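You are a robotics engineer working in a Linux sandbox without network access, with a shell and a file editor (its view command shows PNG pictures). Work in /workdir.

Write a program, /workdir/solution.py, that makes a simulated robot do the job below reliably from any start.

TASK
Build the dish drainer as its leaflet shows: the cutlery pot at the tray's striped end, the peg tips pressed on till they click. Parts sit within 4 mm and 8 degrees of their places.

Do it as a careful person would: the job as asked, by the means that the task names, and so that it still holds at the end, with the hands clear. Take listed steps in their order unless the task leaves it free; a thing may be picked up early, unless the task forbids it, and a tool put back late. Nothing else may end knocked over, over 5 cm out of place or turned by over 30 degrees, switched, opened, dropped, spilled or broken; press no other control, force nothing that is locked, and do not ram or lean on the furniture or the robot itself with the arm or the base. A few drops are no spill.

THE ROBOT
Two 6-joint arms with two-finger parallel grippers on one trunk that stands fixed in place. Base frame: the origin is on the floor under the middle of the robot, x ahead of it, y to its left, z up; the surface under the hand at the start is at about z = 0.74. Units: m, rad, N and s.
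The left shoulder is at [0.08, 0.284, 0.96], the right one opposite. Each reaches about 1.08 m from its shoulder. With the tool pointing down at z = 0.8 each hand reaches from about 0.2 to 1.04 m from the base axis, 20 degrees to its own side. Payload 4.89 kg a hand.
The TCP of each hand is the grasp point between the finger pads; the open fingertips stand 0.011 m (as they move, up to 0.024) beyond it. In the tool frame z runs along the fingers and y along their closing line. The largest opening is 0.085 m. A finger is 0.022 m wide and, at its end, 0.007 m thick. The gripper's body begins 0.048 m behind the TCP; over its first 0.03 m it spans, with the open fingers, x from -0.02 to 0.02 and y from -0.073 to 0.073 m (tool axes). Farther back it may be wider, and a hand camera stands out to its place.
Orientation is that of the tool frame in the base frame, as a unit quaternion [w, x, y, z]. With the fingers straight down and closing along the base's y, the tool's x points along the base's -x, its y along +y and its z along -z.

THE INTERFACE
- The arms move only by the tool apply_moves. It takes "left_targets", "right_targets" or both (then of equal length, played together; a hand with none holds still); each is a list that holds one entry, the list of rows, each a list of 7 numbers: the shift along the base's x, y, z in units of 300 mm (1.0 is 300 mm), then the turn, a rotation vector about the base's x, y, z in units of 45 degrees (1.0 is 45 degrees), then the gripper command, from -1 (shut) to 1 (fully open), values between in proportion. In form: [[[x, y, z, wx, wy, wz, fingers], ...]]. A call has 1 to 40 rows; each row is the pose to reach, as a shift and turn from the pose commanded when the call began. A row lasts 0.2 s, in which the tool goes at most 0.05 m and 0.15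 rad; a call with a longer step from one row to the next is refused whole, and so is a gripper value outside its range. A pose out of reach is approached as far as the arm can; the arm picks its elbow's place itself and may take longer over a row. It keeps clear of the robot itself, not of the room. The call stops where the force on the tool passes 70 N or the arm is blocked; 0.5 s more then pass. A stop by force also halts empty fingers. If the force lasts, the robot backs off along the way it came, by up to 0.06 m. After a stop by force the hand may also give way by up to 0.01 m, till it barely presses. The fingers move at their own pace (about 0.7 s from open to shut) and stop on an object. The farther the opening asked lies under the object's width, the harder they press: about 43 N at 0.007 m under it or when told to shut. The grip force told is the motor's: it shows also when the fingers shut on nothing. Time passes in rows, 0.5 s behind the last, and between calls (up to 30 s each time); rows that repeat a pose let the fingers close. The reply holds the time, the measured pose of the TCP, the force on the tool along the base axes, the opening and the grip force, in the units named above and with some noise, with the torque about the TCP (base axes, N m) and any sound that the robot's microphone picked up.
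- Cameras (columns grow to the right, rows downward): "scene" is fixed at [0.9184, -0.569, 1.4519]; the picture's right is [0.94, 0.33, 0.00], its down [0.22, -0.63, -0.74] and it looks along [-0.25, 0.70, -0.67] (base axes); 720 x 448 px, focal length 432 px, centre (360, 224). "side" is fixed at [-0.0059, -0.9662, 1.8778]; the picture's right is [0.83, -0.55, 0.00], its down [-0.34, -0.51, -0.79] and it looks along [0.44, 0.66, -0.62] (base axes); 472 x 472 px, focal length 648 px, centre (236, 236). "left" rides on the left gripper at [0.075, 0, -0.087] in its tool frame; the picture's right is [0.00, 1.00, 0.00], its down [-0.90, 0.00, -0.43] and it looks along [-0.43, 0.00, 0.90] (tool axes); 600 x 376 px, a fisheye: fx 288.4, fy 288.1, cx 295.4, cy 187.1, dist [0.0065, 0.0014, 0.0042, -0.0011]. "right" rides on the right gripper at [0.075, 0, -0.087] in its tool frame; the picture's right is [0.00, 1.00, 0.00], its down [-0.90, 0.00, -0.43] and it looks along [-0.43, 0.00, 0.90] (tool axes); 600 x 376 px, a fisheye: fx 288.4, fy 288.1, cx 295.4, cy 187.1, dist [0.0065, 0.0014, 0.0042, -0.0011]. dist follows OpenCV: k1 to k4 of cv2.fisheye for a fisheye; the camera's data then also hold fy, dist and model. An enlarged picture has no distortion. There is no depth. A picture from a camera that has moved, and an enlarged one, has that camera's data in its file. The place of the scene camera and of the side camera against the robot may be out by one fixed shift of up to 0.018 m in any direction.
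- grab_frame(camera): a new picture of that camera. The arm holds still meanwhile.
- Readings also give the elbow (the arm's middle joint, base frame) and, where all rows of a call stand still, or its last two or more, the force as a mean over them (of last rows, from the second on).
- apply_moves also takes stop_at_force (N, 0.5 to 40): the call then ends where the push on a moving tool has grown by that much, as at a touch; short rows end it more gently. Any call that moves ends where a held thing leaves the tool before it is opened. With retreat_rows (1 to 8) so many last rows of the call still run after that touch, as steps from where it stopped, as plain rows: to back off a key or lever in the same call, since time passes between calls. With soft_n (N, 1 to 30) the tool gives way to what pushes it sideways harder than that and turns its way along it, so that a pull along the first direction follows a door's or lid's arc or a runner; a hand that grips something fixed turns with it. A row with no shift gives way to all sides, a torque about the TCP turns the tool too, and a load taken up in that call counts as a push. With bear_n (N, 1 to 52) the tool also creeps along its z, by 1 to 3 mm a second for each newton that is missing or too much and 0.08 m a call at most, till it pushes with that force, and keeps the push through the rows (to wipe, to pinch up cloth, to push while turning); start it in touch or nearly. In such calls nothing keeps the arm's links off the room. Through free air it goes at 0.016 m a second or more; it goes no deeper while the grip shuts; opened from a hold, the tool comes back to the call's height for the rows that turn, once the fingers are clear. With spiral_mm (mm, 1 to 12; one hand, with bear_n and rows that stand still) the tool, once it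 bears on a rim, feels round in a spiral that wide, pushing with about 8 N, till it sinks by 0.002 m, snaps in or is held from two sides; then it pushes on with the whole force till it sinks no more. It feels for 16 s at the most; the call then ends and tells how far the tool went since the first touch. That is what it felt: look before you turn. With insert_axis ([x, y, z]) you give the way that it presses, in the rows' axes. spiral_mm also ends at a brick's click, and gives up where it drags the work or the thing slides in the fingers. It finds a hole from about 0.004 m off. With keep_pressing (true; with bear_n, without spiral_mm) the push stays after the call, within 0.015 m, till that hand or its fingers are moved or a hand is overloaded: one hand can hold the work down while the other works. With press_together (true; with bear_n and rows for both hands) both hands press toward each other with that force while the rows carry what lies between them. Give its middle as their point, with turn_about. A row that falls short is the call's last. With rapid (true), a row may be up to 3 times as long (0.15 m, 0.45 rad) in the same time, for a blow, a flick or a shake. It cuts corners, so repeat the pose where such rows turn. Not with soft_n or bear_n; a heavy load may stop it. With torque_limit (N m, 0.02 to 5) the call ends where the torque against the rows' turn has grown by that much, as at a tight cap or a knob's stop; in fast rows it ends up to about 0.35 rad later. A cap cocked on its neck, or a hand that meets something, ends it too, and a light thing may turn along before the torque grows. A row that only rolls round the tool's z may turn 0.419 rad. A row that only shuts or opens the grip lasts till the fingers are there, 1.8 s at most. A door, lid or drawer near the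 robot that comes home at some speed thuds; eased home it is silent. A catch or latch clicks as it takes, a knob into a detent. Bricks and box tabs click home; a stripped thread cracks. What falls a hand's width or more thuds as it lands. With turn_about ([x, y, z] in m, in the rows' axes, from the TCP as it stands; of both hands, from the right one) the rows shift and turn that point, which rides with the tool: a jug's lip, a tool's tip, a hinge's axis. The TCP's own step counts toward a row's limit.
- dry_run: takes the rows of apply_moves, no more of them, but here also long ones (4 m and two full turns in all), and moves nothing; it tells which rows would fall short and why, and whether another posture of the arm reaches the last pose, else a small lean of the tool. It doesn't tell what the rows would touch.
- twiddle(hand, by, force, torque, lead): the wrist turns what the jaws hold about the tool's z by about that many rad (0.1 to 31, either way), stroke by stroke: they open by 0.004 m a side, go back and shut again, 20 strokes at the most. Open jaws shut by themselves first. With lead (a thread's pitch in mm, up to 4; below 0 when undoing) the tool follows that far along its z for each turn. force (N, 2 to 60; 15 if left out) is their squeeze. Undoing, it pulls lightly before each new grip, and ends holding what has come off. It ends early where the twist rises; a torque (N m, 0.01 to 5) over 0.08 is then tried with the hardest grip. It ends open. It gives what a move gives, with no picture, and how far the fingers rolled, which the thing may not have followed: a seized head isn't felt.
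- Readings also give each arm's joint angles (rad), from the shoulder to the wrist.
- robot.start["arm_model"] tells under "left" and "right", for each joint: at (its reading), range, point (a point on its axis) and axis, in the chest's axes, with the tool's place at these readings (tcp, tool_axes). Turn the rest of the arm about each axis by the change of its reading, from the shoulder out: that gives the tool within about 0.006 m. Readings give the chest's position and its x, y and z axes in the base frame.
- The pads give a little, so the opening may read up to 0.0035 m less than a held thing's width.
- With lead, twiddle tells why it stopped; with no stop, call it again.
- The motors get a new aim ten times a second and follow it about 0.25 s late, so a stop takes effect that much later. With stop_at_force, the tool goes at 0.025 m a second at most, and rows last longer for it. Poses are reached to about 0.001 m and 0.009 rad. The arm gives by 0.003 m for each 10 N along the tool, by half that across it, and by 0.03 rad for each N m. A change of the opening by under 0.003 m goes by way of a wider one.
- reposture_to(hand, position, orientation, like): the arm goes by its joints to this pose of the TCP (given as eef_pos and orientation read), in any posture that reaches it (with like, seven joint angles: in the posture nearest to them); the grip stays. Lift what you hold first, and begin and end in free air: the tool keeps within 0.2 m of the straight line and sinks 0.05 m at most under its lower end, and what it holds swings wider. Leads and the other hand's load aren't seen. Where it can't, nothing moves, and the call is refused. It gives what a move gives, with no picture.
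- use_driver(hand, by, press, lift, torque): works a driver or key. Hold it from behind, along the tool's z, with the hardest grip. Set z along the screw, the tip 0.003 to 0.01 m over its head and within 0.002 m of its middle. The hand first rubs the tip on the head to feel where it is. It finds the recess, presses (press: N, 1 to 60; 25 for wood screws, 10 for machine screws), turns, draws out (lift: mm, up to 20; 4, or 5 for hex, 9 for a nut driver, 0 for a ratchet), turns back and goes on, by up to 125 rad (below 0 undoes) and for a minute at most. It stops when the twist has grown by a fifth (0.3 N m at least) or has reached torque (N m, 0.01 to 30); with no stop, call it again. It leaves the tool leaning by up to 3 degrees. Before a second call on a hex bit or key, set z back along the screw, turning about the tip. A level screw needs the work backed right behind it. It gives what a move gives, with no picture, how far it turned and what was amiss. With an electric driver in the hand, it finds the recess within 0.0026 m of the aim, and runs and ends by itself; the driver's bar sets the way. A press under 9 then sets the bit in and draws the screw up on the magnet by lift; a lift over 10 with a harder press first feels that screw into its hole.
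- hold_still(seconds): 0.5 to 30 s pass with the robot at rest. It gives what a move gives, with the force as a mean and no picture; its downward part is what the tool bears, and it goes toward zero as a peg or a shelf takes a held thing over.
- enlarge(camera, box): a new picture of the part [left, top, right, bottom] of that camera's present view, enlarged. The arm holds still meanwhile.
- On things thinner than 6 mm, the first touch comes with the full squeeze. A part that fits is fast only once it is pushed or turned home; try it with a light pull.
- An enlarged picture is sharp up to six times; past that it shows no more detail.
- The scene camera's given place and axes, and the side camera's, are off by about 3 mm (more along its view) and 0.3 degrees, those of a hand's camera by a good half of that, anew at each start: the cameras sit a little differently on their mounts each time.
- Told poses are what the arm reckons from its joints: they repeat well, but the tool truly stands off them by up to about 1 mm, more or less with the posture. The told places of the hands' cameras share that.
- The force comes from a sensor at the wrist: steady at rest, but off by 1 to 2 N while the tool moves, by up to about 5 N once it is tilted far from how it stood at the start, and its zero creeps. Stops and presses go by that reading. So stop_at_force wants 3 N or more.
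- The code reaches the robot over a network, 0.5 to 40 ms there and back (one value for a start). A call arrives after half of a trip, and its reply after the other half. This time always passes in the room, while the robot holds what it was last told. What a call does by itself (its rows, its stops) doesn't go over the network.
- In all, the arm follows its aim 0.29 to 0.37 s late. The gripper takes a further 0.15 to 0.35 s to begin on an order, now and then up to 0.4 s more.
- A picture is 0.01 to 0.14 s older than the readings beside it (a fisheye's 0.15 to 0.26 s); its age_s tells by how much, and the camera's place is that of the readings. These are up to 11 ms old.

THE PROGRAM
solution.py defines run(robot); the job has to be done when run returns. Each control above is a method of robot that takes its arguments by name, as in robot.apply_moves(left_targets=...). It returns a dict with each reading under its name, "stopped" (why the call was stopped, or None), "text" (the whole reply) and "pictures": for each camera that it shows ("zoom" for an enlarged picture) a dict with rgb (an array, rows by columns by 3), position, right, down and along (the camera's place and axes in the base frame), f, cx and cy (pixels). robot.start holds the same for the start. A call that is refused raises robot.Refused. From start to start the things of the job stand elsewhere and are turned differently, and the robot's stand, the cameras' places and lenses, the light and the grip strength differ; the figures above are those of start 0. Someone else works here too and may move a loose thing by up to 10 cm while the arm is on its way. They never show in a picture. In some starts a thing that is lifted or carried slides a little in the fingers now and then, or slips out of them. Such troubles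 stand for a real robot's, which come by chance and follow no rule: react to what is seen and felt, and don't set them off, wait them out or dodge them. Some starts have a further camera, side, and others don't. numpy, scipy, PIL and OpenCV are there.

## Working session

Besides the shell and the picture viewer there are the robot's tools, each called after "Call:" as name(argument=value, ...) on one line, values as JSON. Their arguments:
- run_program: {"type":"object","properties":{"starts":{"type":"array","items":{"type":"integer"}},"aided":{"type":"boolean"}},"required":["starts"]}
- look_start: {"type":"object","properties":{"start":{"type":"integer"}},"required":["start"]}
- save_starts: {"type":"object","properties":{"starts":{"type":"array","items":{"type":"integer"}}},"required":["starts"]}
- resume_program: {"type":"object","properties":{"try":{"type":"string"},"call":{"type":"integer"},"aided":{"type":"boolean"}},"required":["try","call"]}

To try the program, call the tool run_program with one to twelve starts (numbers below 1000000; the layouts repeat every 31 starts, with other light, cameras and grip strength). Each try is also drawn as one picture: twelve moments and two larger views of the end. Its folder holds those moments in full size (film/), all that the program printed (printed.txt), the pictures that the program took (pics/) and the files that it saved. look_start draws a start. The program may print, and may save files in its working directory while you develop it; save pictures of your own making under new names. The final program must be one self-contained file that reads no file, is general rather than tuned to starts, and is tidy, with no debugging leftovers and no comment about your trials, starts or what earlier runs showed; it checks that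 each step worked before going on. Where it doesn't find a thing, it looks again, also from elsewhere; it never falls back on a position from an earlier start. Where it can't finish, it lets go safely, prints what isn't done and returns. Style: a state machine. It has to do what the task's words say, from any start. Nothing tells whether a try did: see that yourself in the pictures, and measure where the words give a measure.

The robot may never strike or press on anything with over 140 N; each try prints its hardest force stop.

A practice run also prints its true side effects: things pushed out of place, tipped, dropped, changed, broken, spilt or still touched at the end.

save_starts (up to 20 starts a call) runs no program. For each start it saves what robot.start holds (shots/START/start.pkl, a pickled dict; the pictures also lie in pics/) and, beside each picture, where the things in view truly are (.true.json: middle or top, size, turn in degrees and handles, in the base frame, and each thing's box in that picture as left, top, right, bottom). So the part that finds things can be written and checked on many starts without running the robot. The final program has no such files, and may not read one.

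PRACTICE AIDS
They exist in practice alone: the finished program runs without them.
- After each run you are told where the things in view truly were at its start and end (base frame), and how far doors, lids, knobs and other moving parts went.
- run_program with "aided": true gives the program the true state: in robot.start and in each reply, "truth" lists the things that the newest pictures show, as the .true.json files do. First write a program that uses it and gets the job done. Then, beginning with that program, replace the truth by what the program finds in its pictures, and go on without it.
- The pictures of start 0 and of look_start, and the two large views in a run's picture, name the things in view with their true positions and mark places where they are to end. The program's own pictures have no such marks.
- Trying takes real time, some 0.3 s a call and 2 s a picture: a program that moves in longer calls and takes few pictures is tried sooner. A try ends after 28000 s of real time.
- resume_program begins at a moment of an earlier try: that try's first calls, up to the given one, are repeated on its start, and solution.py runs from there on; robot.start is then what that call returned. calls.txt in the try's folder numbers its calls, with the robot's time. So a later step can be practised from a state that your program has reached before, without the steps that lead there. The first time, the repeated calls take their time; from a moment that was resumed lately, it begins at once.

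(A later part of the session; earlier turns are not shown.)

View /workdir/view/layouts.png

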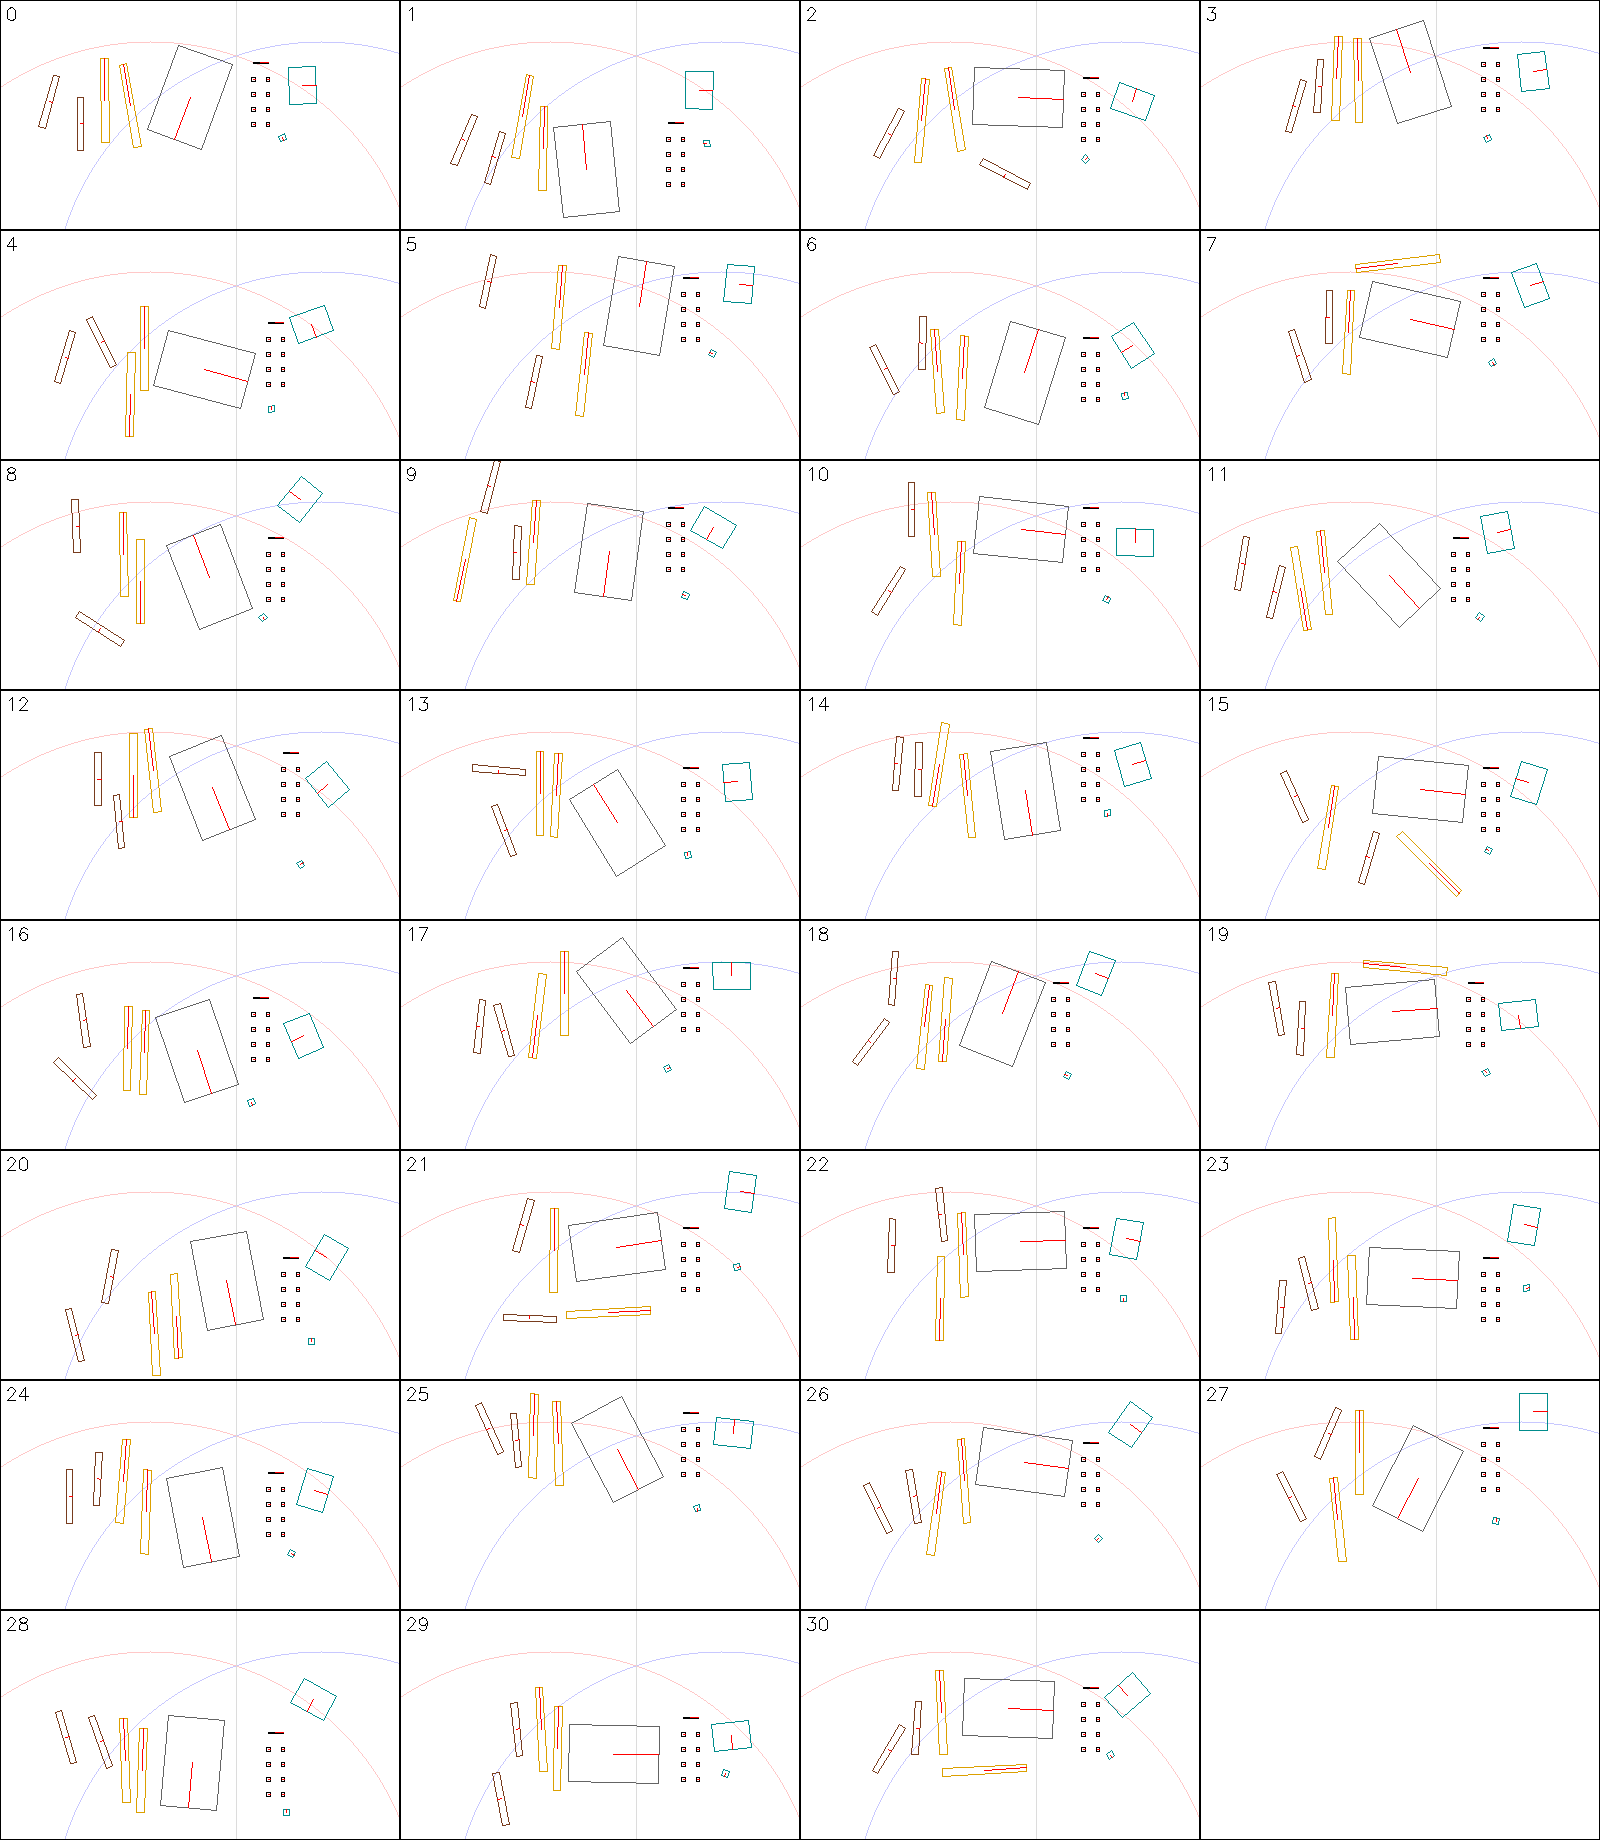

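View /workdir/view/sc0.png

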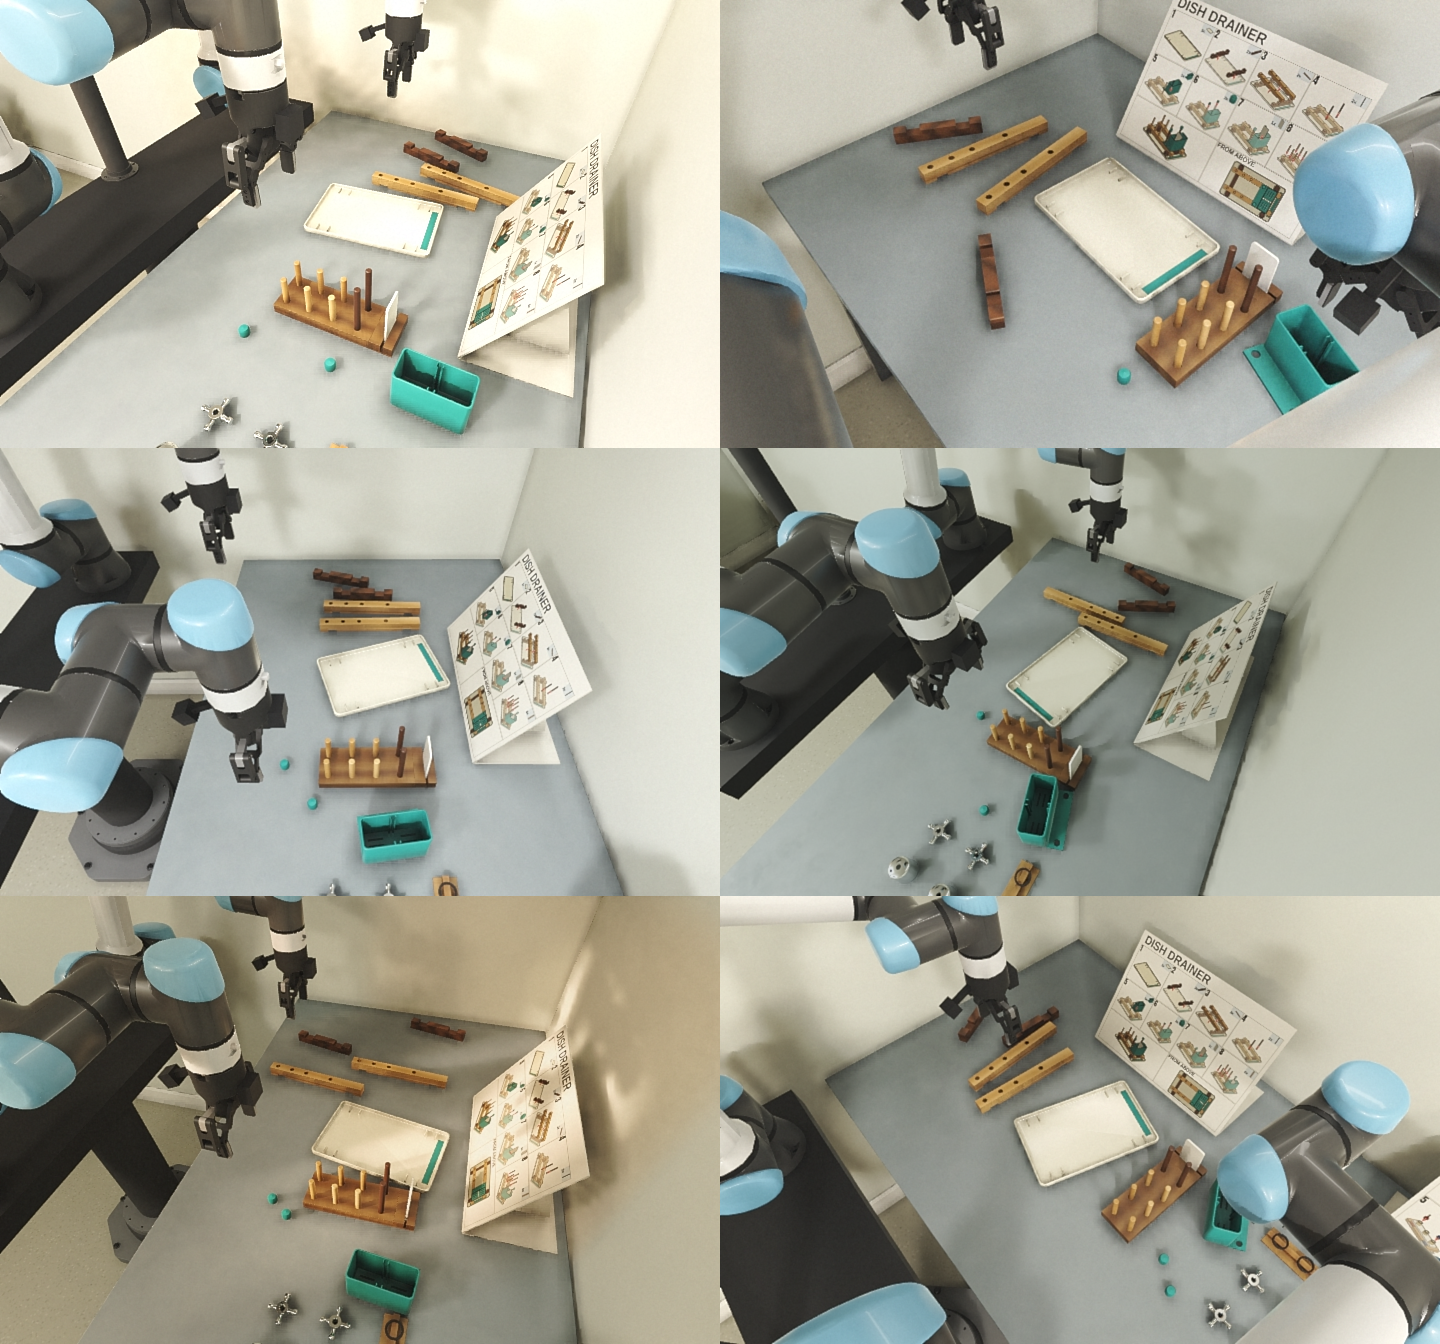

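View /workdir/view/sc1.png

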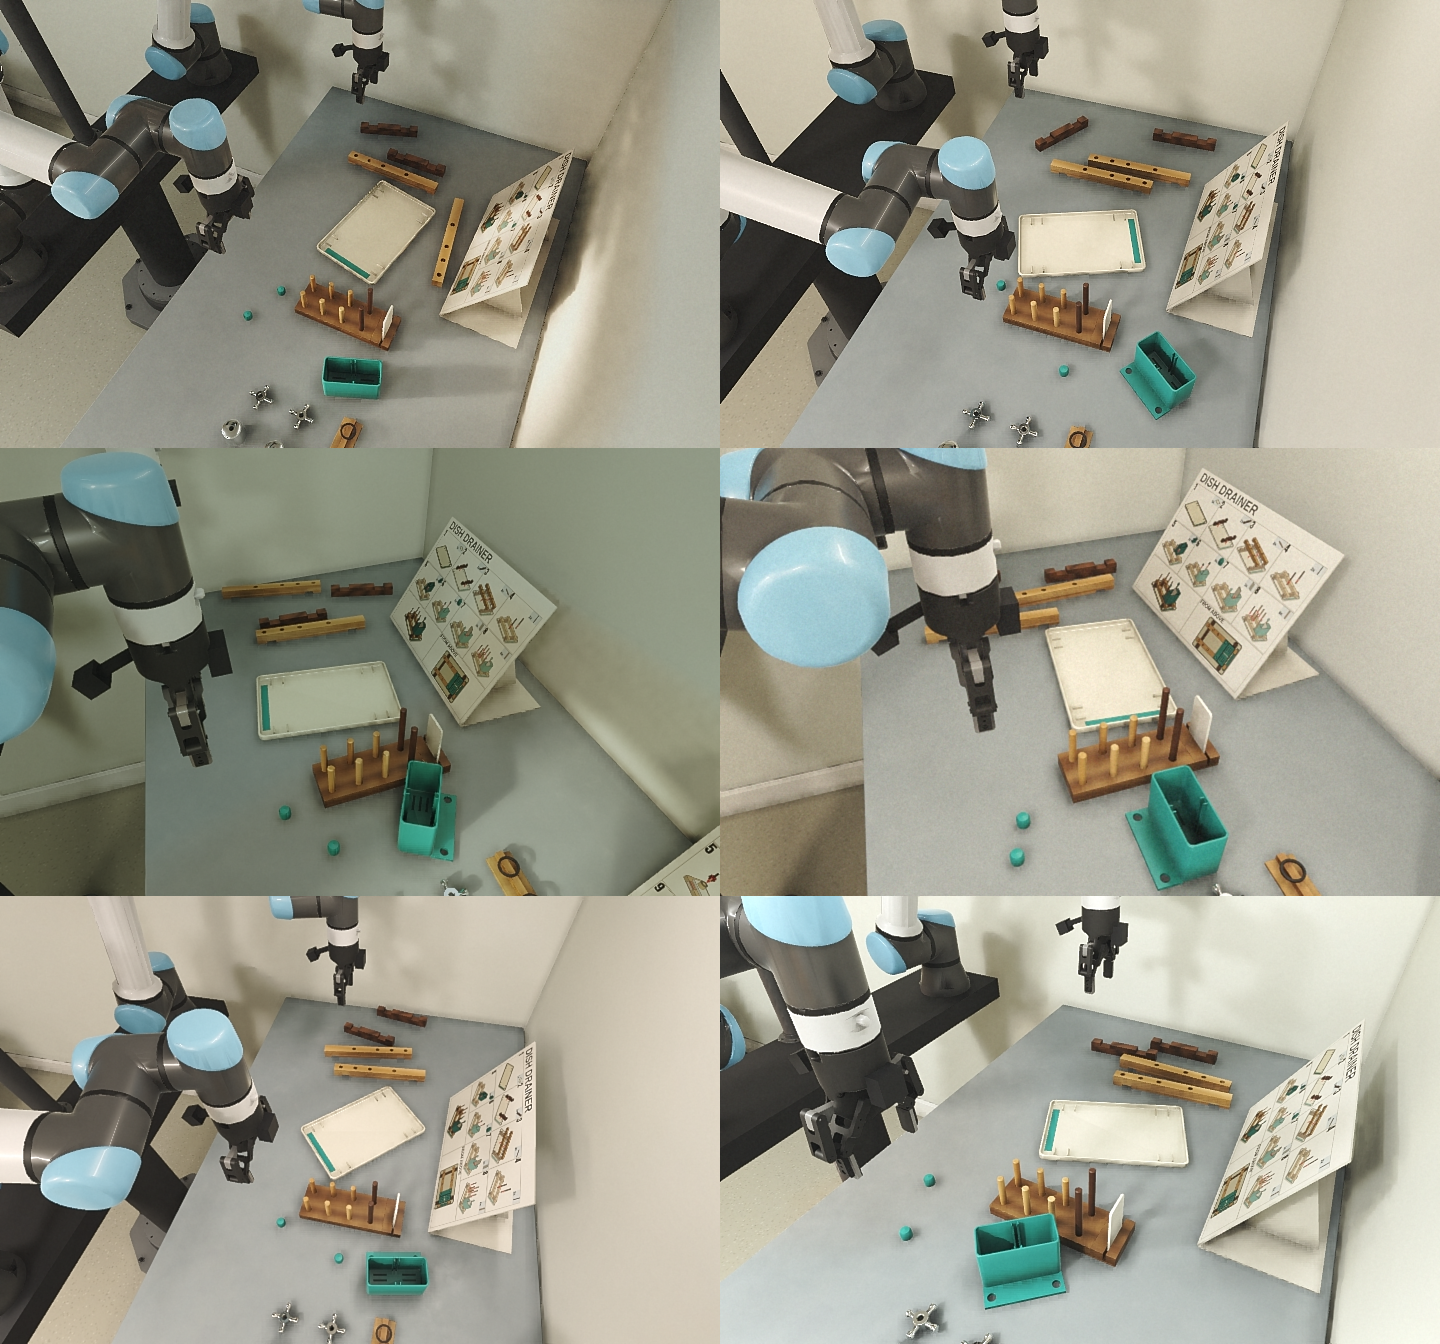

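```bash
cd /workdir; cat > dev/base0.py <<'E'
import numpy as np, cv2, pickle, time
from scipy.spatial.transform import Rotation as Rot
def down(yaw):
    return Rot.from_euler('z',yaw)*Rot.from_quat([0,1,0,0])
class Arm:
    def __init__(s,robot,name):
        s.r=robot;s.n=name;st=robot.start
        s.p=np.array(st[name+'_eef_pos']);q=st[name+'_orientation'];s.R=Rot.from_quat([*q[1:],q[0]]);s.g=st[name+'_grip_width']/0.085*2-1;s.g=min(1,s.g);s.last=st
    def go(s,p=None,R=None,w=None,step=0.045,extra=0,**kw):
        p=s.p if p is None else np.array(p,float);R=s.R if R is None else R
        if w is not None:s.g=float(np.clip(w/0.085*2-1,-1,1))
        d=p-s.p;rv=(R*s.R.inv()).as_rotvec()
        n=max(1,int(np.ceil(max(np.linalg.norm(d)/step,np.linalg.norm(rv)/0.14))))
        rows=[[*(d*min(i,n)/n/0.3),*(rv*min(i,n)/n/(np.pi/4)),s.g] for i in range(1,n+1+extra)]
        o=s.r.apply_moves(**{s.n+'_targets':[[[float(x) for x in r] for r in rows]]},**kw)
        s.p=p;s.R=R;s.last=o
        if o['stopped']:print('STOP',o['stopped'])
        return o
E
cat dev/base0.py > solution.py; cat >> solution.py <<'E'
def run(robot):
    L=Arm(robot,'left');R=Arm(robot,'right')
    o=R.go([0.5,-0.6,1.05]);print(o['text'],list(o),list(o['pictures']))
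    o=robot.enlarge(camera='scene',box=[380,0,690,250]);print(o['text'],{k:(v if k!='rgb' else v.shape) for k,v in o['pictures']['zoom'].items()})
    o=L.go([0.85,0.1,1.0],Rot.from_euler('y',-0.55)*down(0));print(o['text'])
    o=robot.grab_frame(camera='left');print(o['text'])
    for b in ([150,0,300,100],[300,0,450,100],[150,80,300,180],[300,80,450,180],[150,160,300,260],[300,160,450,260]):
        o=robot.enlarge(camera='left',box=b);print({k:(v if k!='rgb' else v.shape) for k,v in o['pictures']['zoom'].items()})
    print(robot.dry_run(left_targets=[[[0.5,0,0,0,0,0,1],[1.5,0,0,0,0,0,1]]]))
E
```

```text
(no output)
```

Call:
run_program(starts=[2], aided=true)

```text
start 2: the program ran to its end; ended at 5 s after 11 calls; force stops 0; side effects: none; picture: runs/003_start2/film.png
truly, at the start (base frame, m): enamel drainer tray middle [0.791, 0.058, 0.747], turned -92.0 degrees; notched bearer middle [0.536, 0.103, 0.754], turned 152.0 degrees; drilled rail middle [0.753, 0.271, 0.753], turned 9.0 degrees; notched bearer middle [0.671, 0.491, 0.754], turned -118.0 degrees; drilled rail middle [0.714, 0.381, 0.753], turned -5.0 degrees; short peg middle [0.652, -0.158, 0.784], turned -90.0 degrees; short peg middle [0.652, -0.206, 0.784], turned -90.0 degrees; short peg middle [0.702, -0.158, 0.784], turned -90.0 degrees; short peg middle [0.702, -0.206, 0.784], turned -90.0 degrees; short peg middle [0.752, -0.158, 0.784], turned -90.0 degrees; short peg middle [0.752, -0.206, 0.784], turned -90.0 degrees; long peg middle [0.802, -0.158, 0.806], turned -90.0 degrees; long peg middle [0.802, -0.206, 0.806], turned -90.0 degrees; cutlery pot middle [0.777, -0.321, 0.782], turned -19.0 degrees; pot divider middle [0.857, -0.182, 0.793],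 turned -90.0 degrees; peg tip middle [0.586, -0.165, 0.749], turned -43.0 degrees
truly, at the end (base frame, m): enamel drainer tray middle [0.791, 0.058, 0.747], turned -92.0 degrees; notched bearer middle [0.536, 0.103, 0.754], turned 152.0 degrees; drilled rail middle [0.753, 0.271, 0.753], turned 9.0 degrees; notched bearer middle [0.671, 0.491, 0.754], turned -118.0 degrees; drilled rail middle [0.714, 0.381, 0.753], turned -5.0 degrees; short peg middle [0.652, -0.158, 0.784], turned -90.0 degrees; short peg middle [0.652, -0.206, 0.784], turned -90.0 degrees; short peg middle [0.702, -0.158, 0.784], turned -90.0 degrees; short peg middle [0.702, -0.206, 0.784], turned -90.0 degrees; short peg middle [0.752, -0.158, 0.784], turned -90.0 degrees; short peg middle [0.752, -0.206, 0.784], turned -90.0 degrees; long peg middle [0.802, -0.158, 0.806], turned -90.0 degrees; long peg middle [0.802, -0.206, 0.806], turned -90.0 degrees; cutlery pot middle [0.777, -0.321, 0.782], turned -19.0 degrees; pot divider middle [0.857, -0.182, 0.793], turned -90.0 degrees; peg tip middle [0.586, -0.165, 0.749], turned -43.0 degrees
ose from here)', 'left hand would fall short': 'row 2 (row 2: joint 3 at its end (1 is at the shoulder); short by 0.282 m and 0.0 rad; no clear posture reaches the last pose from here)', 'truth': [{'name': 'enamel drainer tray', 'centre': [0.791, 0.058, 0.747], 'size': [0.3, 0.19, 0.014], 'yaw': -92.0, 'tilt': 0, 'foot_top_z': [0.74, 0.754]}, {'name': 'notched bearer', 'centre': [0.536, 0.103, 0.754], 'size': [0.022, 0.178, 0.028], 'yaw': 152.0, 'tilt': 0, 'foot_top_z': [0.74, 0.768]}, {'name': 'drilled rail', 'centre': [0.753, 0.271, 0.753], 'size': [0.28, 0.026, 0.026], 'yaw': 9.0, 'tilt': 0, 'foot_top_z': [0.74, 0.766]}, {'name': 'notched bearer',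 'centre': [0.671, 0.491, 0.754], 'size': [0.022, 0.178, 0.028], 'yaw': -118.0, 'tilt': 0, 'foot_top_z': [0.74, 0.768]}, {'name': 'drilled rail', 'centre': [0.714, 0.381, 0.753], 'size': [0.28, 0.026, 0.026], 'yaw': -5.0, 'tilt': 0, 'foot_top_z': [0.74, 0.766]}, {'name': 'short peg', 'centre': [0.652, -0.158, 0.784], 'size': [0.012, 0.012, 0.08], 'yaw': -90.0, 'tilt': 0, 'foot_top_z': [0.744, 0.824]}, {'name': 'short peg', 'centre': [0.652, -0.206, 0.784], 'size': [0.012, 0.012, 0.08], 'yaw': -90.0, 'tilt': 0, 'foot_top_z': [0.744, 0.824]}, {'name': 'short peg', 'centre': [0.702, -0.158, 0.784], 'size': [0.012, 0.012, 0.08], 'yaw': -90.0, 'tilt': 0, 'foot_top_z': [0.744, 0.824]}, {'name': 'short peg', 'centre': [0.702, -0.206, 0.784], 'size': [0.012, 0.012, 0.08], 'yaw': -90.0, 'tilt': 0, 'foot_top_z': [0.744, 0.824]}, {'name': 'short peg', 'centre': [0.752, -0.158, 0.784], 'size': [0.012, 0.012, 0.08], 'yaw': -90.0, 'tilt': 0, 'foot_top_z': [0.744, 0.824]}, {'name': 'short peg', 'centre': [0.752, -0.206, 0.784], 'size': [0.012, 0.012, 0.08], 'yaw': -90.0, 'tilt': 0, 'foot_top_z': [0.744, 0.824]}, {'name': 'long peg', 'centre': [0.802, -0.158, 0.806], 'size': [0.012, 0.012, 0.125], 'yaw': -90.0, 'tilt': 0, 'foot_top_z': [0.744, 0.869]}, {'name': 'long peg', 'centre': [0.802, -0.206, 0.806], 'size': [0.012, 0.012, 0.125], 'yaw': -90.0, 'tilt': 0, 'foot_top_z': [0.744, 0.869]}, {'name': 'cutlery pot', 'centre': [0.777, -0.321, 0.782], 'size': [0.091, 0.124, 0.085], 'yaw': -19.0, 'tilt': 0, 'foot_top_z': [0.74, 0.825]}, {'name': 'pot divider', 'centre': [0.857, -0.182, 0.793], 'size': [0.05, 0.004, 0.098], 'yaw': -90.0, 'tilt': 0, 'foot_top_z': [0.744, 0.842]}, {'name': 'peg tip', 'centre': [0.586, -0.165, 0.749], 'size': [0.02, 0.02, 0.019], 'yaw': -43.0, 'tilt': 0, 'foot_top_z':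 [0.74, 0.759]}], 'pictures': {}}
```

```bash
cd /workdir/runs/003_start2; ls -R . | head -70; cut -c1-700 printed.txt; cat calls.txt | cut -c1-200
```

```text
.:
calls.txt
film
film.png
pics
printed.txt
solution.py

./film:
00_0s.png
01_0s.png
02_0s.png
03_0s.png
04_0s.png
05_0s.png
06_5s.png
07_5s.png
08_5s.png
09_5s.png
10_5s.png
11_5s.png

./pics:
000_left.json
000_left.png
000_right.json
000_right.png
000_scene.json
000_scene.png
000_side.json
000_side.png
002_zoom.json
002_zoom.png
004_left.json
004_left.png
005_zoom.json
005_zoom.png
006_zoom.json
006_zoom.png
007_zoom.json
007_zoom.png
008_zoom.json
008_zoom.png
009_zoom.json
009_zoom.png
010_zoom.json
010_zoom.png
time: 2.1
left_eef_pos: [0.6739, 0.3008, 1.0322]
left_orientation: [0.002, -0.001, 1.0, -0.001]
left_ft_force: [-0.5, 0.0, 0.5]
left_moment: [-0.02, -0.07, 0.0]
left_grip_width: 0.0851
left_gripper_force: 0.0
left_joint angles: [-0.024, 0.307, 0.0, 1.497, 1.808, 1.569, -0.024]
left_elbow: [0.1889, 0.416, 1.3651]
right_eef_pos: [0.4998, -0.5999, 1.0501]
right_orientation: [0.001, 0.0, 1.0, 0.001]
right_ft_force: [0.2, -0.1, 0.4]
right_moment: [0.02, 0.03, 0.0]
right_grip_width: 0.0851
right_gripper_force: 0.1
right_joint angles: [-0.675, -0.059, 0.0, 1.868, 1.808, 1.567, -0.675]
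right_elbow: [0.0452, -0.3992, 1.384]
right joints allow a turn about the tool's z of: [3.665, -2.269]
chest position: [-0.0004, -0.0, 0.9599]
chest axes: [[1.0, -0.0001, 0.0001], [0.0001, 1.0, 0.0], [-0.0001, 0.0, 1.0]] ['stopped', 'text', 'time', 'left_eef_pos', 'left_orientation', 'left_ft_force', 'left_moment', 'left_grip_width', 'left_gripper_force', 'left_joint angles', 'left_elbow', 'right_eef_pos', 'right_orientation', 'right_ft_force', 'right_moment', 'right_grip_width', 'right_gripper_force', 'right_joint angles', 'right_elbow', "right joints allow a turn about the tool's z of", 'chest position', 'chest axes', 'truth', 'pictures'] []
1.79 times; it has an f, cx and cy of its own {'position': array([ 0.25  , -0.4566,  1.5494]), 'right': array([ 0.7655, -0.6434,  0.    ]), 'down': array([-0.4718, -0.5613, -0.6799]), 'along': array([ 0.4375,  0.5205, -0.7333]), 'f': 1092.7, 'cx': 74.9, 'cy': 401.4, 'age_s': 0.018, 'rgb': (448, 720, 3)}
time: 4.1
left_eef_pos: [0.8499, 0.0999, 1.0002]
left_orientation: [0.267, -0.001, 0.964, 0.0]
left_ft_force: [-0.1, 2.0, -0.2]
left_moment: [-0.2, -0.04, -0.21]
left_grip_width: 0.0851
left_gripper_force: 0.0
left_joint angles: [0.265, 0.688, 0.0, 1.223, 2.436, 1.707, 0.23]
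left_elbow: [0.319, 0.342, 1.2881]
right_eef_pos: [0.4997, -0.6001, 1.0502]
right_orientation: [0.0, 0.0, 1.0, 0.0]
right_ft_force: [-0.3, -0.5, -0.2]
right_moment: [0.07, -0.04, -0.01]
right_grip_width: 0.0851
right_gripper_force: 0.0
right_joint angles: [-0.674, -0.059, 0.0, 1.868, 1.808, 1.571, -0.674]
right_elbow: [0.0452, -0.3992, 1.384]
left joints allow a turn about the tool's z of: [3.142, -2.793]
chest position: [-0.0003, -0.0001, 0.9599]
chest axes: [[1.0, -0.0001, 0.0], [0.0001, 1.0, 0.0], [0.0, 0.0, 1.0]]
taken
{'position': array([0.7412, 0.0995, 1.0365]), 'right': array([-0.    ,  1.    , -0.0012]), 'down': array([0.5512, 0.001 , 0.8343]), 'along': array([ 8.343e-01, -7.000e-04, -5.512e-01]), 'f': 892.3, 'cx': 583.1, 'cy': 814.5, 'age_s': 0.249, 'rgb': (600, 600, 3)}
{'position': array([0.7411, 0.0996, 1.0364]), 'right': array([ 3.0e-04,  1.0e+00, -1.5e-03]), 'down': array([0.5506, 0.0011, 0.8347]), 'along': array([ 0.8347, -0.0011, -0.5506]), 'f': 870.9, 'cx': -14.6, 'cy': 807.8, 'age_s': 0.233, 'rgb': (600, 600, 3)}
{'position': array([0.7411, 0.0997, 1.0363]), 'right': array([ 5.0e-04,  1.0e+00, -1.8e-03]), 'down': array([0.5503, 0.0012, 0.8349]), 'along': array([ 0.8349, -0.0014, -0.5503]), 'f': 1005.9, 'cx': 583.2, 'cy': 527.2, 'age_s': 0.226, 'rgb': (600, 600, 3)}
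{'position': array([0.7411, 0.0997, 1.0362]), 'right': array([ 5.0e-04,  1.0e+00, -2.3e-03]), 'down': array([0.5501, 0.0016, 0.8351]), 'along': array([ 0.8351, -0.0016, -0.5501]), 'f': 985.3, 'cx': -16.1, 'cy': 525.4, 'age_s': 0.243, 'rgb': (600, 600, 3)}
{'position': array([0.7411, 0.0997, 1.0361]), 'right': array([ 6.0e-04,  1.0e+00, -2.4e-03]), 'down': array([0.5499, 0.0016, 0.8352]), 'along': array([ 0.8352, -0.0018, -0.5499]), 'f': 1034.6, 'cx': 583.2, 'cy': 206.9, 'age_s': 0.236, 'rgb': (600, 600, 3)}
{'position': array([0.7411, 0.0997, 1.0361]), 'right': array([ 7.0e-04,  1.0e+00, -2.5e-03]), 'down': array([0.5498, 0.0017, 0.8353]), 'along': array([ 0.8353, -0.0019, -0.5498]), 'f': 1015.1, 'cx': -16.5, 'cy': 207.3, 'age_s': 0.253, 'rgb': (600, 600, 3)}
{'stopped': None, 'text': 'left hand would fall short: row 2 (row 2: joint 3 at its end (1 is at the shoulder); short by 0.282 m and 0.0 rad; no clear posture reaches the last pose from here)', 'left hand would fall short': 'row 2 (row 2: joint 3 at its end (1 is at the shoulder); short by 0.282 m and 0.0 rad; no clear posture reaches the last pose from here)', 'truth': [{'name': 'enamel drainer tray', 'centre': [0.791, 0.058, 0.747], 'size': [0.3, 0.19, 0.014], 'yaw': -92.0, 'tilt': 0, 'foot_top_z': [0.74, 0.754]}, {'name': 'notched bearer', 'centre': [0.536, 0.103, 0.754], 'size': [0.022, 0.178, 0.028], 'yaw': 152.0, 'tilt': 0, 'foot_top_z': [0.74, 0.768]}, {'name': 'drilled rail', 'centre
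1 2.1 s apply_moves
2 2.2 s enlarge
3 4.1 s apply_moves
4 4.2 s grab_frame
5 4.2 s enlarge
6 4.2 s enlarge
7 4.3 s enlarge
8 4.4 s enlarge
9 4.4 s enlarge
10 4.5 s enlarge
11 4.5 s dry_run
```

View /workdir/runs/003_start2/pics/004_left.png

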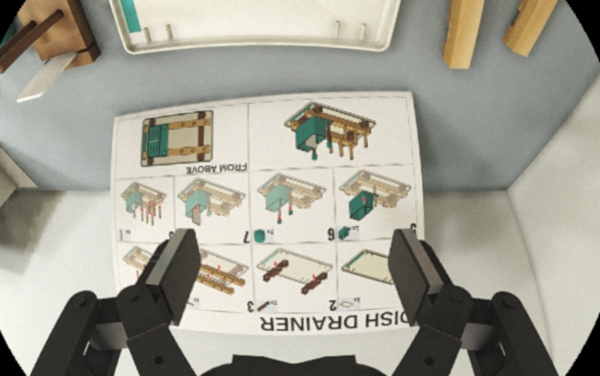

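View /workdir/runs/003_start2/pics/002_zoom.png

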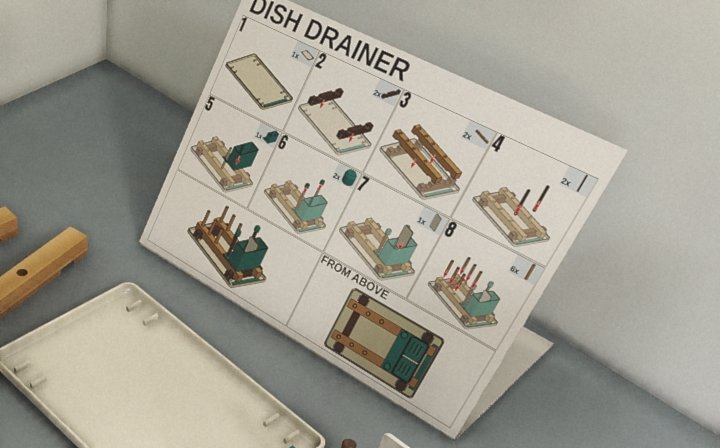

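View /workdir/runs/003_start2/film.png

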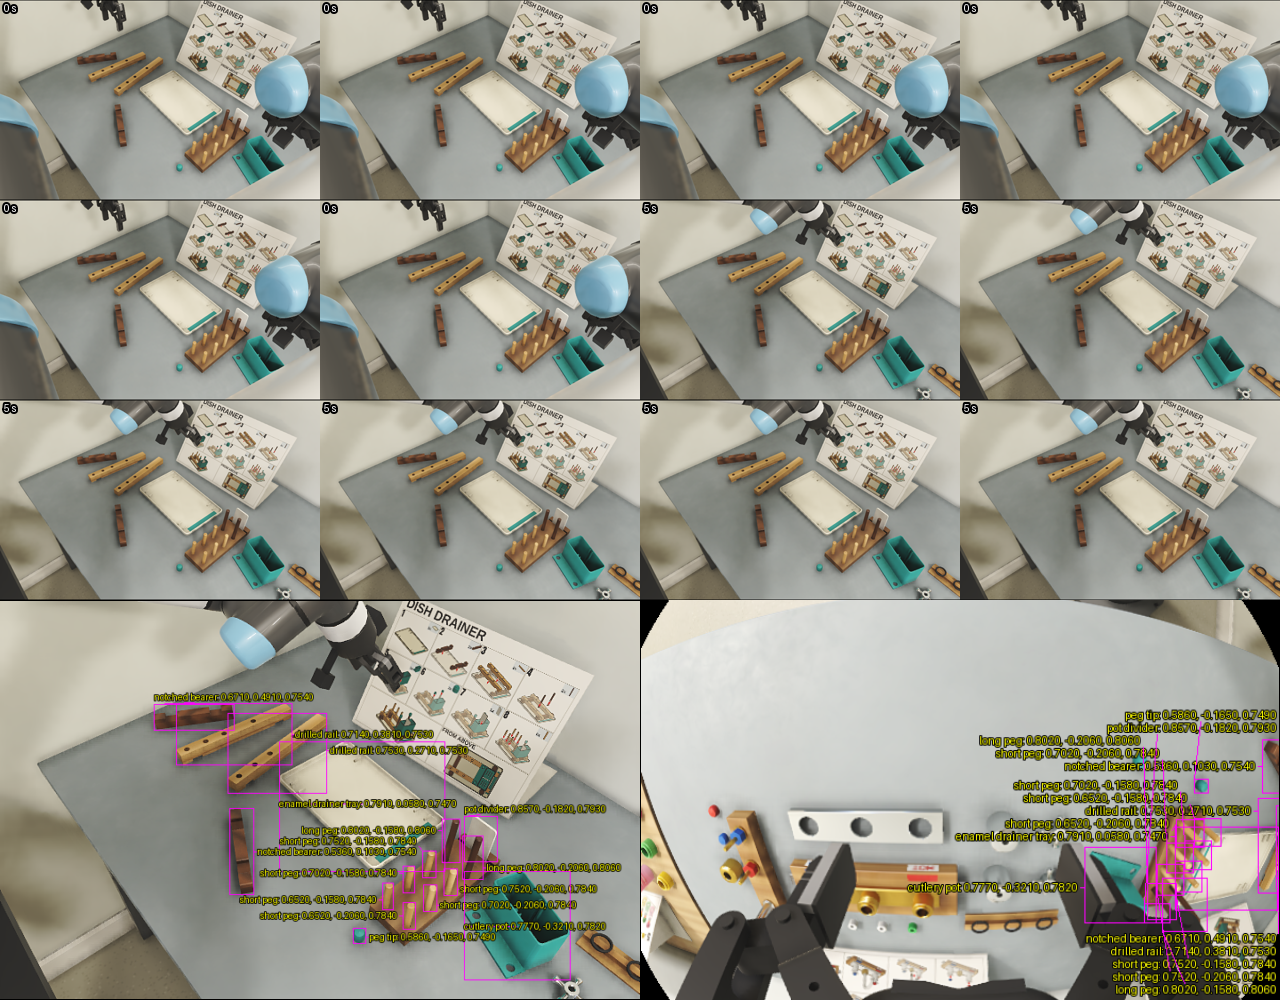

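```bash
cd /workdir; cat >> dev/base0.py <<'E'
def proj(pic,P):
    d=np.atleast_2d(P)-pic['position'];x=d@pic['right'];y=d@pic['down'];z=d@pic['along']
    if 'dist' in pic:
        r=np.hypot(x,y)+1e-12;t=np.arctan2(r,z);k=pic['dist'];td=t*(1+k[0]*t**2+k[1]*t**4+k[2]*t**6+k[3]*t**8)
        return np.c_[pic['cx']+pic['f']*td*x/r,pic['cy']+pic['fy']*td*y/r]
    return np.c_[pic['cx']+pic['f']*x/z,pic['cy']+pic['f']*y/z]
def zoom(robot,cam,pic,P,h):
    u,v=proj(pic,P)[0]
    return robot.enlarge(camera=cam,box=[int(max(0,u-h)),int(max(0,v-h)),int(u+h),int(v+h)])['pictures']['zoom']
E
cat dev/base0.py > solution.py; cat >> solution.py <<'E'
def run(robot):
    L=Arm(robot,'left');R=Arm(robot,'right')
    o=R.go([0.5,-0.6,1.05])
    o=L.go([0.85,0.1,1.0],Rot.from_euler('y',-0.55)*down(0),extra=3)
    for u,v,h in ((178,138,45),(330,130,50),(145,200,34),(215,200,38),(290,198,42),(375,196,44),(295,272,44)):
        o=robot.enlarge(camera='left',box=[u-h,v-h,u+h,v+h])
    o=L.go([0.85,0.02,1.06],extra=3)
    p=robot.grab_frame(camera='left')['pictures']['left']
    for u,v,h in ((285,222,50),(205,215,45)):
        o=robot.enlarge(camera='left',box=[u-h,v-h,u+h,v+h])
    def look(A,P,yaw,z,h,tilt=0,back=0.0,more=()):
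        Rr=down(yaw)*Rot.from_euler('y',-tilt)
        A.go(np.array([P[0],P[1],z])-back*np.array([np.cos(yaw),np.sin(yaw),0]),Rr,extra=4)
        p=robot.grab_frame(camera=A.n)['pictures'][A.n]
        zoom(robot,A.n,p,P,h)
        for Q,hh in more:zoom(robot,A.n,p,Q,hh)
    look(L,[0.791,0.058,0.745],0,0.95,170,back=-0.075,more=[([0.791,-0.05,0.745],100),([0.791,0.165,0.745],100)])
    look(L,[0.753,0.271,0.753],np.radians(-81),0.92,170,back=-0.075)
    look(L,[0.714,0.381,0.753],np.radians(-95),0.82,170,tilt=0.7,back=0.16)
    L.go(L.p+[0,0,0.1])
    look(L,[0.536,0.103,0.754],np.radians(-28),0.88,130,back=-0.075)
    look(L,[0.536,0.103,0.754],np.radians(-28),0.80,130,tilt=0.7,back=0.1)
    L.go([0.6,0.4,1.0],down(0))
    R.go([0.6,-0.3,1.0])
    look(R,[0.777,-0.321,0.79],np.radians(-19),0.95,110,back=-0.075)
    look(R,[0.777,-0.321,0.79],np.radians(-19),0.9,110,back=0.05)
    R.go(R.p+[0,0,0.08])
    look(R,[0.75,-0.182,0.79],0,0.98,150,back=-0.075)
    look(R,[0.857,-0.182,0.79],0,0.93,80,back=0.05)
    look(R,[0.586,-0.165,0.749],0,0.93,30,back=-0.075)
    look(R,[0.586,-0.165,0.749],0,0.80,40,tilt=0.6,back=0.05,more=[([0.75,-0.182,0.79],90)])
E
```

```text
(no output)
```

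Call:
run_program(starts=[2], aided=true)

```text
start 2: the program crashed; ended at 24 s after 31 calls; force stops 0; side effects: none; picture: runs/004_start2/film.png
truly, at the start (base frame, m): enamel drainer tray middle [0.791, 0.058, 0.747], turned -92.0 degrees; notched bearer middle [0.536, 0.103, 0.754], turned 152.0 degrees; drilled rail middle [0.753, 0.271, 0.753], turned 9.0 degrees; notched bearer middle [0.671, 0.491, 0.754], turned -118.0 degrees; drilled rail middle [0.714, 0.381, 0.753], turned -5.0 degrees; short peg middle [0.652, -0.158, 0.784], turned -90.0 degrees; short peg middle [0.652, -0.206, 0.784], turned -90.0 degrees; short peg middle [0.702, -0.158, 0.784], turned -90.0 degrees; short peg middle [0.702, -0.206, 0.784], turned -90.0 degrees; short peg middle [0.752, -0.158, 0.784], turned -90.0 degrees; short peg middle [0.752, -0.206, 0.784], turned -90.0 degrees; long peg middle [0.802, -0.158, 0.806], turned -90.0 degrees; long peg middle [0.802, -0.206, 0.806], turned -90.0 degrees; cutlery pot middle [0.777, -0.321, 0.782], turned -19.0 degrees; pot divider middle [0.857, -0.182, 0.793], turned -90.0 degrees; peg tip middle [0.586, -0.165, 0.749], turned -43.0 degrees
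truly, at the end (base frame, m): enamel drainer tray middle [0.791, 0.058, 0.747], turned -92.0 degrees; notched bearer middle [0.536, 0.103, 0.754], turned 152.0 degrees; drilled rail middle [0.753, 0.271, 0.753], turned 9.0 degrees; notched bearer middle [0.671, 0.491, 0.754], turned -118.0 degrees; drilled rail middle [0.714, 0.381, 0.753], turned -5.0 degrees; short peg middle [0.652, -0.158, 0.784], turned -90.0 degrees; short peg middle [0.652, -0.206, 0.784], turned -90.0 degrees; short peg middle [0.702, -0.158, 0.784], turned -90.0 degrees; short peg middle [0.702, -0.206, 0.784], turned -90.0 degrees; short peg middle [0.752, -0.158, 0.784], turned -90.0 degrees; short peg middle [0.752, -0.206, 0.784], turned -90.0 degrees; long peg middle [0.802, -0.158, 0.806], turned -90.0 degrees; long peg middle [0.802, -0.206, 0.806], turned -90.0 degrees; cutlery pot middle [0.777, -0.321, 0.782], turned -19.0 degrees; pot divider middle [0.857, -0.182, 0.793], turned -90.0 degrees; peg tip middle [0.586, -0.165, 0.749], turned -43.0 degrees
STOP stopped in row 6 (left hand): the arm was blocked (forearm on something outside); the commanded pose is now the measured one
Traceback (most recent call last):
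  File "solution.py", line 49, in run
    look(L,[0.536,0.103,0.754],np.radians(-28),0.80,130,tilt=0.7,back=0.1)
    ~~~~^^^^^^^^^^^^^^^^^^^^^^^^^^^^^^^^^^^^^^^^^^^^^^^^^^^^^^^^^^^^^^^^^^
  File "solution.py", line 42, in look
    zoom(robot,A.n,p,P,h)
    ~~~~^^^^^^^^^^^^^^^^^
  File "solution.py", line 27, in zoom
    return robot.enlarge(camera=cam,box=[int(max(0,u-h)),int(max(0,v-h)),int(u+h),int(v+h)])['pictures']['zoom']
           ~~~~~~~~~~~~~^^^^^^^^^^^^^^^^^^^^^^^^^^^^^^^^^^^^^^^^^^^^^^^^^^^^^^^^^^^^^^^^^^^^
Refused: 633 is not a number from 0 to 600
```

```bash
cd /workdir; cat > dev/mont.py <<'E'
import sys,cv2,numpy as np,os
# usage: mont.py out cols height files...   (suffix :r rotates by 180)
out,cols,h=sys.argv[1],int(sys.argv[2]),int(sys.argv[3]);ims=[]
for f in sys.argv[4:]:
    r=f.endswith(':r');f=f[:-2] if r else f
    im=cv2.imread(f)
    if r:im=im[::-1,::-1].copy()
    im=cv2.resize(im,(int(im.shape[1]*h/im.shape[0]),h),interpolation=cv2.INTER_AREA if h<im.shape[0] else cv2.INTER_CUBIC)
    cv2.putText(im,os.path.basename(f)[:-4],(3,14),0,0.45,(255,0,255),1);ims.append(im)
w=max(i.shape[1] for i in ims);ims=[np.pad(i,((0,2),(0,w+2-i.shape[1]),(0,0))) for i in ims]
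while len(ims)%cols:ims.append(np.zeros_like(ims[0]))
cv2.imwrite('/workdir/view/'+out+'.png',np.vstack([np.hstack(ims[i:i+cols]) for i in range(0,len(ims),cols)]))
E
cd runs/004_start2/pics; ls *.png | tr '\n' ' '; python3 /workdir/dev/mont.py a 3 560 00[3-9]_zoom.png 012_zoom.png 013_zoom.png; python3 /workdir/dev/mont.py a 3 560 $(for f in 00[3-9]_zoom.png 012_zoom.png 013_zoom.png; do echo $f:r; done)
```

```text
000_left.png 000_right.png 000_scene.png 000_side.png 003_zoom.png 004_zoom.png 005_zoom.png 006_zoom.png 007_zoom.png 008_zoom.png 009_zoom.png 012_left.png 013_zoom.png 014_zoom.png 016_left.png 017_zoom.png 018_zoom.png 019_zoom.png 022_left.png 023_zoom.png 025_left.png 026_zoom.png 030_left.png 031_zoom.png 033_left.png [ WARN:0@0.102] global loadsave.cpp:275 findDecoder imread_('012_zoom.png'): can't open/read file: check file path/integrity
Traceback (most recent call last):
  File "/workdir/dev/mont.py", line 8, in <module>
    im=cv2.resize(im,(int(im.shape[1]*h/im.shape[0]),h),interpolation=cv2.INTER_AREA if h<im.shape[0] else cv2.INTER_CUBIC)
                          ^^^^^^^^
AttributeError: 'NoneType' object has no attribute 'shape'
[ WARN:0@0.141] global loadsave.cpp:275 findDecoder imread_('012_zoom.png'): can't open/read file: check file path/integrity
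Traceback (most recent call last):
  File "/workdir/dev/mont.py", line 7, in <module>
    if r:im=im[::-1,::-1].copy()
            ~~^^^^^^^^^^^
TypeError: 'NoneType' object is not subscriptable
```

View /workdir/view/a.png

```text
The path /workdir/view/a.png does not exist. Please provide a valid path.
```

```bash
cd /workdir/runs/004_start2/pics; python3 /workdir/dev/mont.py a 3 560 $(for f in 00[3-9]_zoom.png 014_zoom.png 013_zoom.png; do echo $f:r; done);  python3 /workdir/dev/mont.py b 3 600 017_zoom.png 018_zoom.png 019_zoom.png 023_zoom.png 026_zoom.png 031_zoom.png
```

```text
(no output)
```

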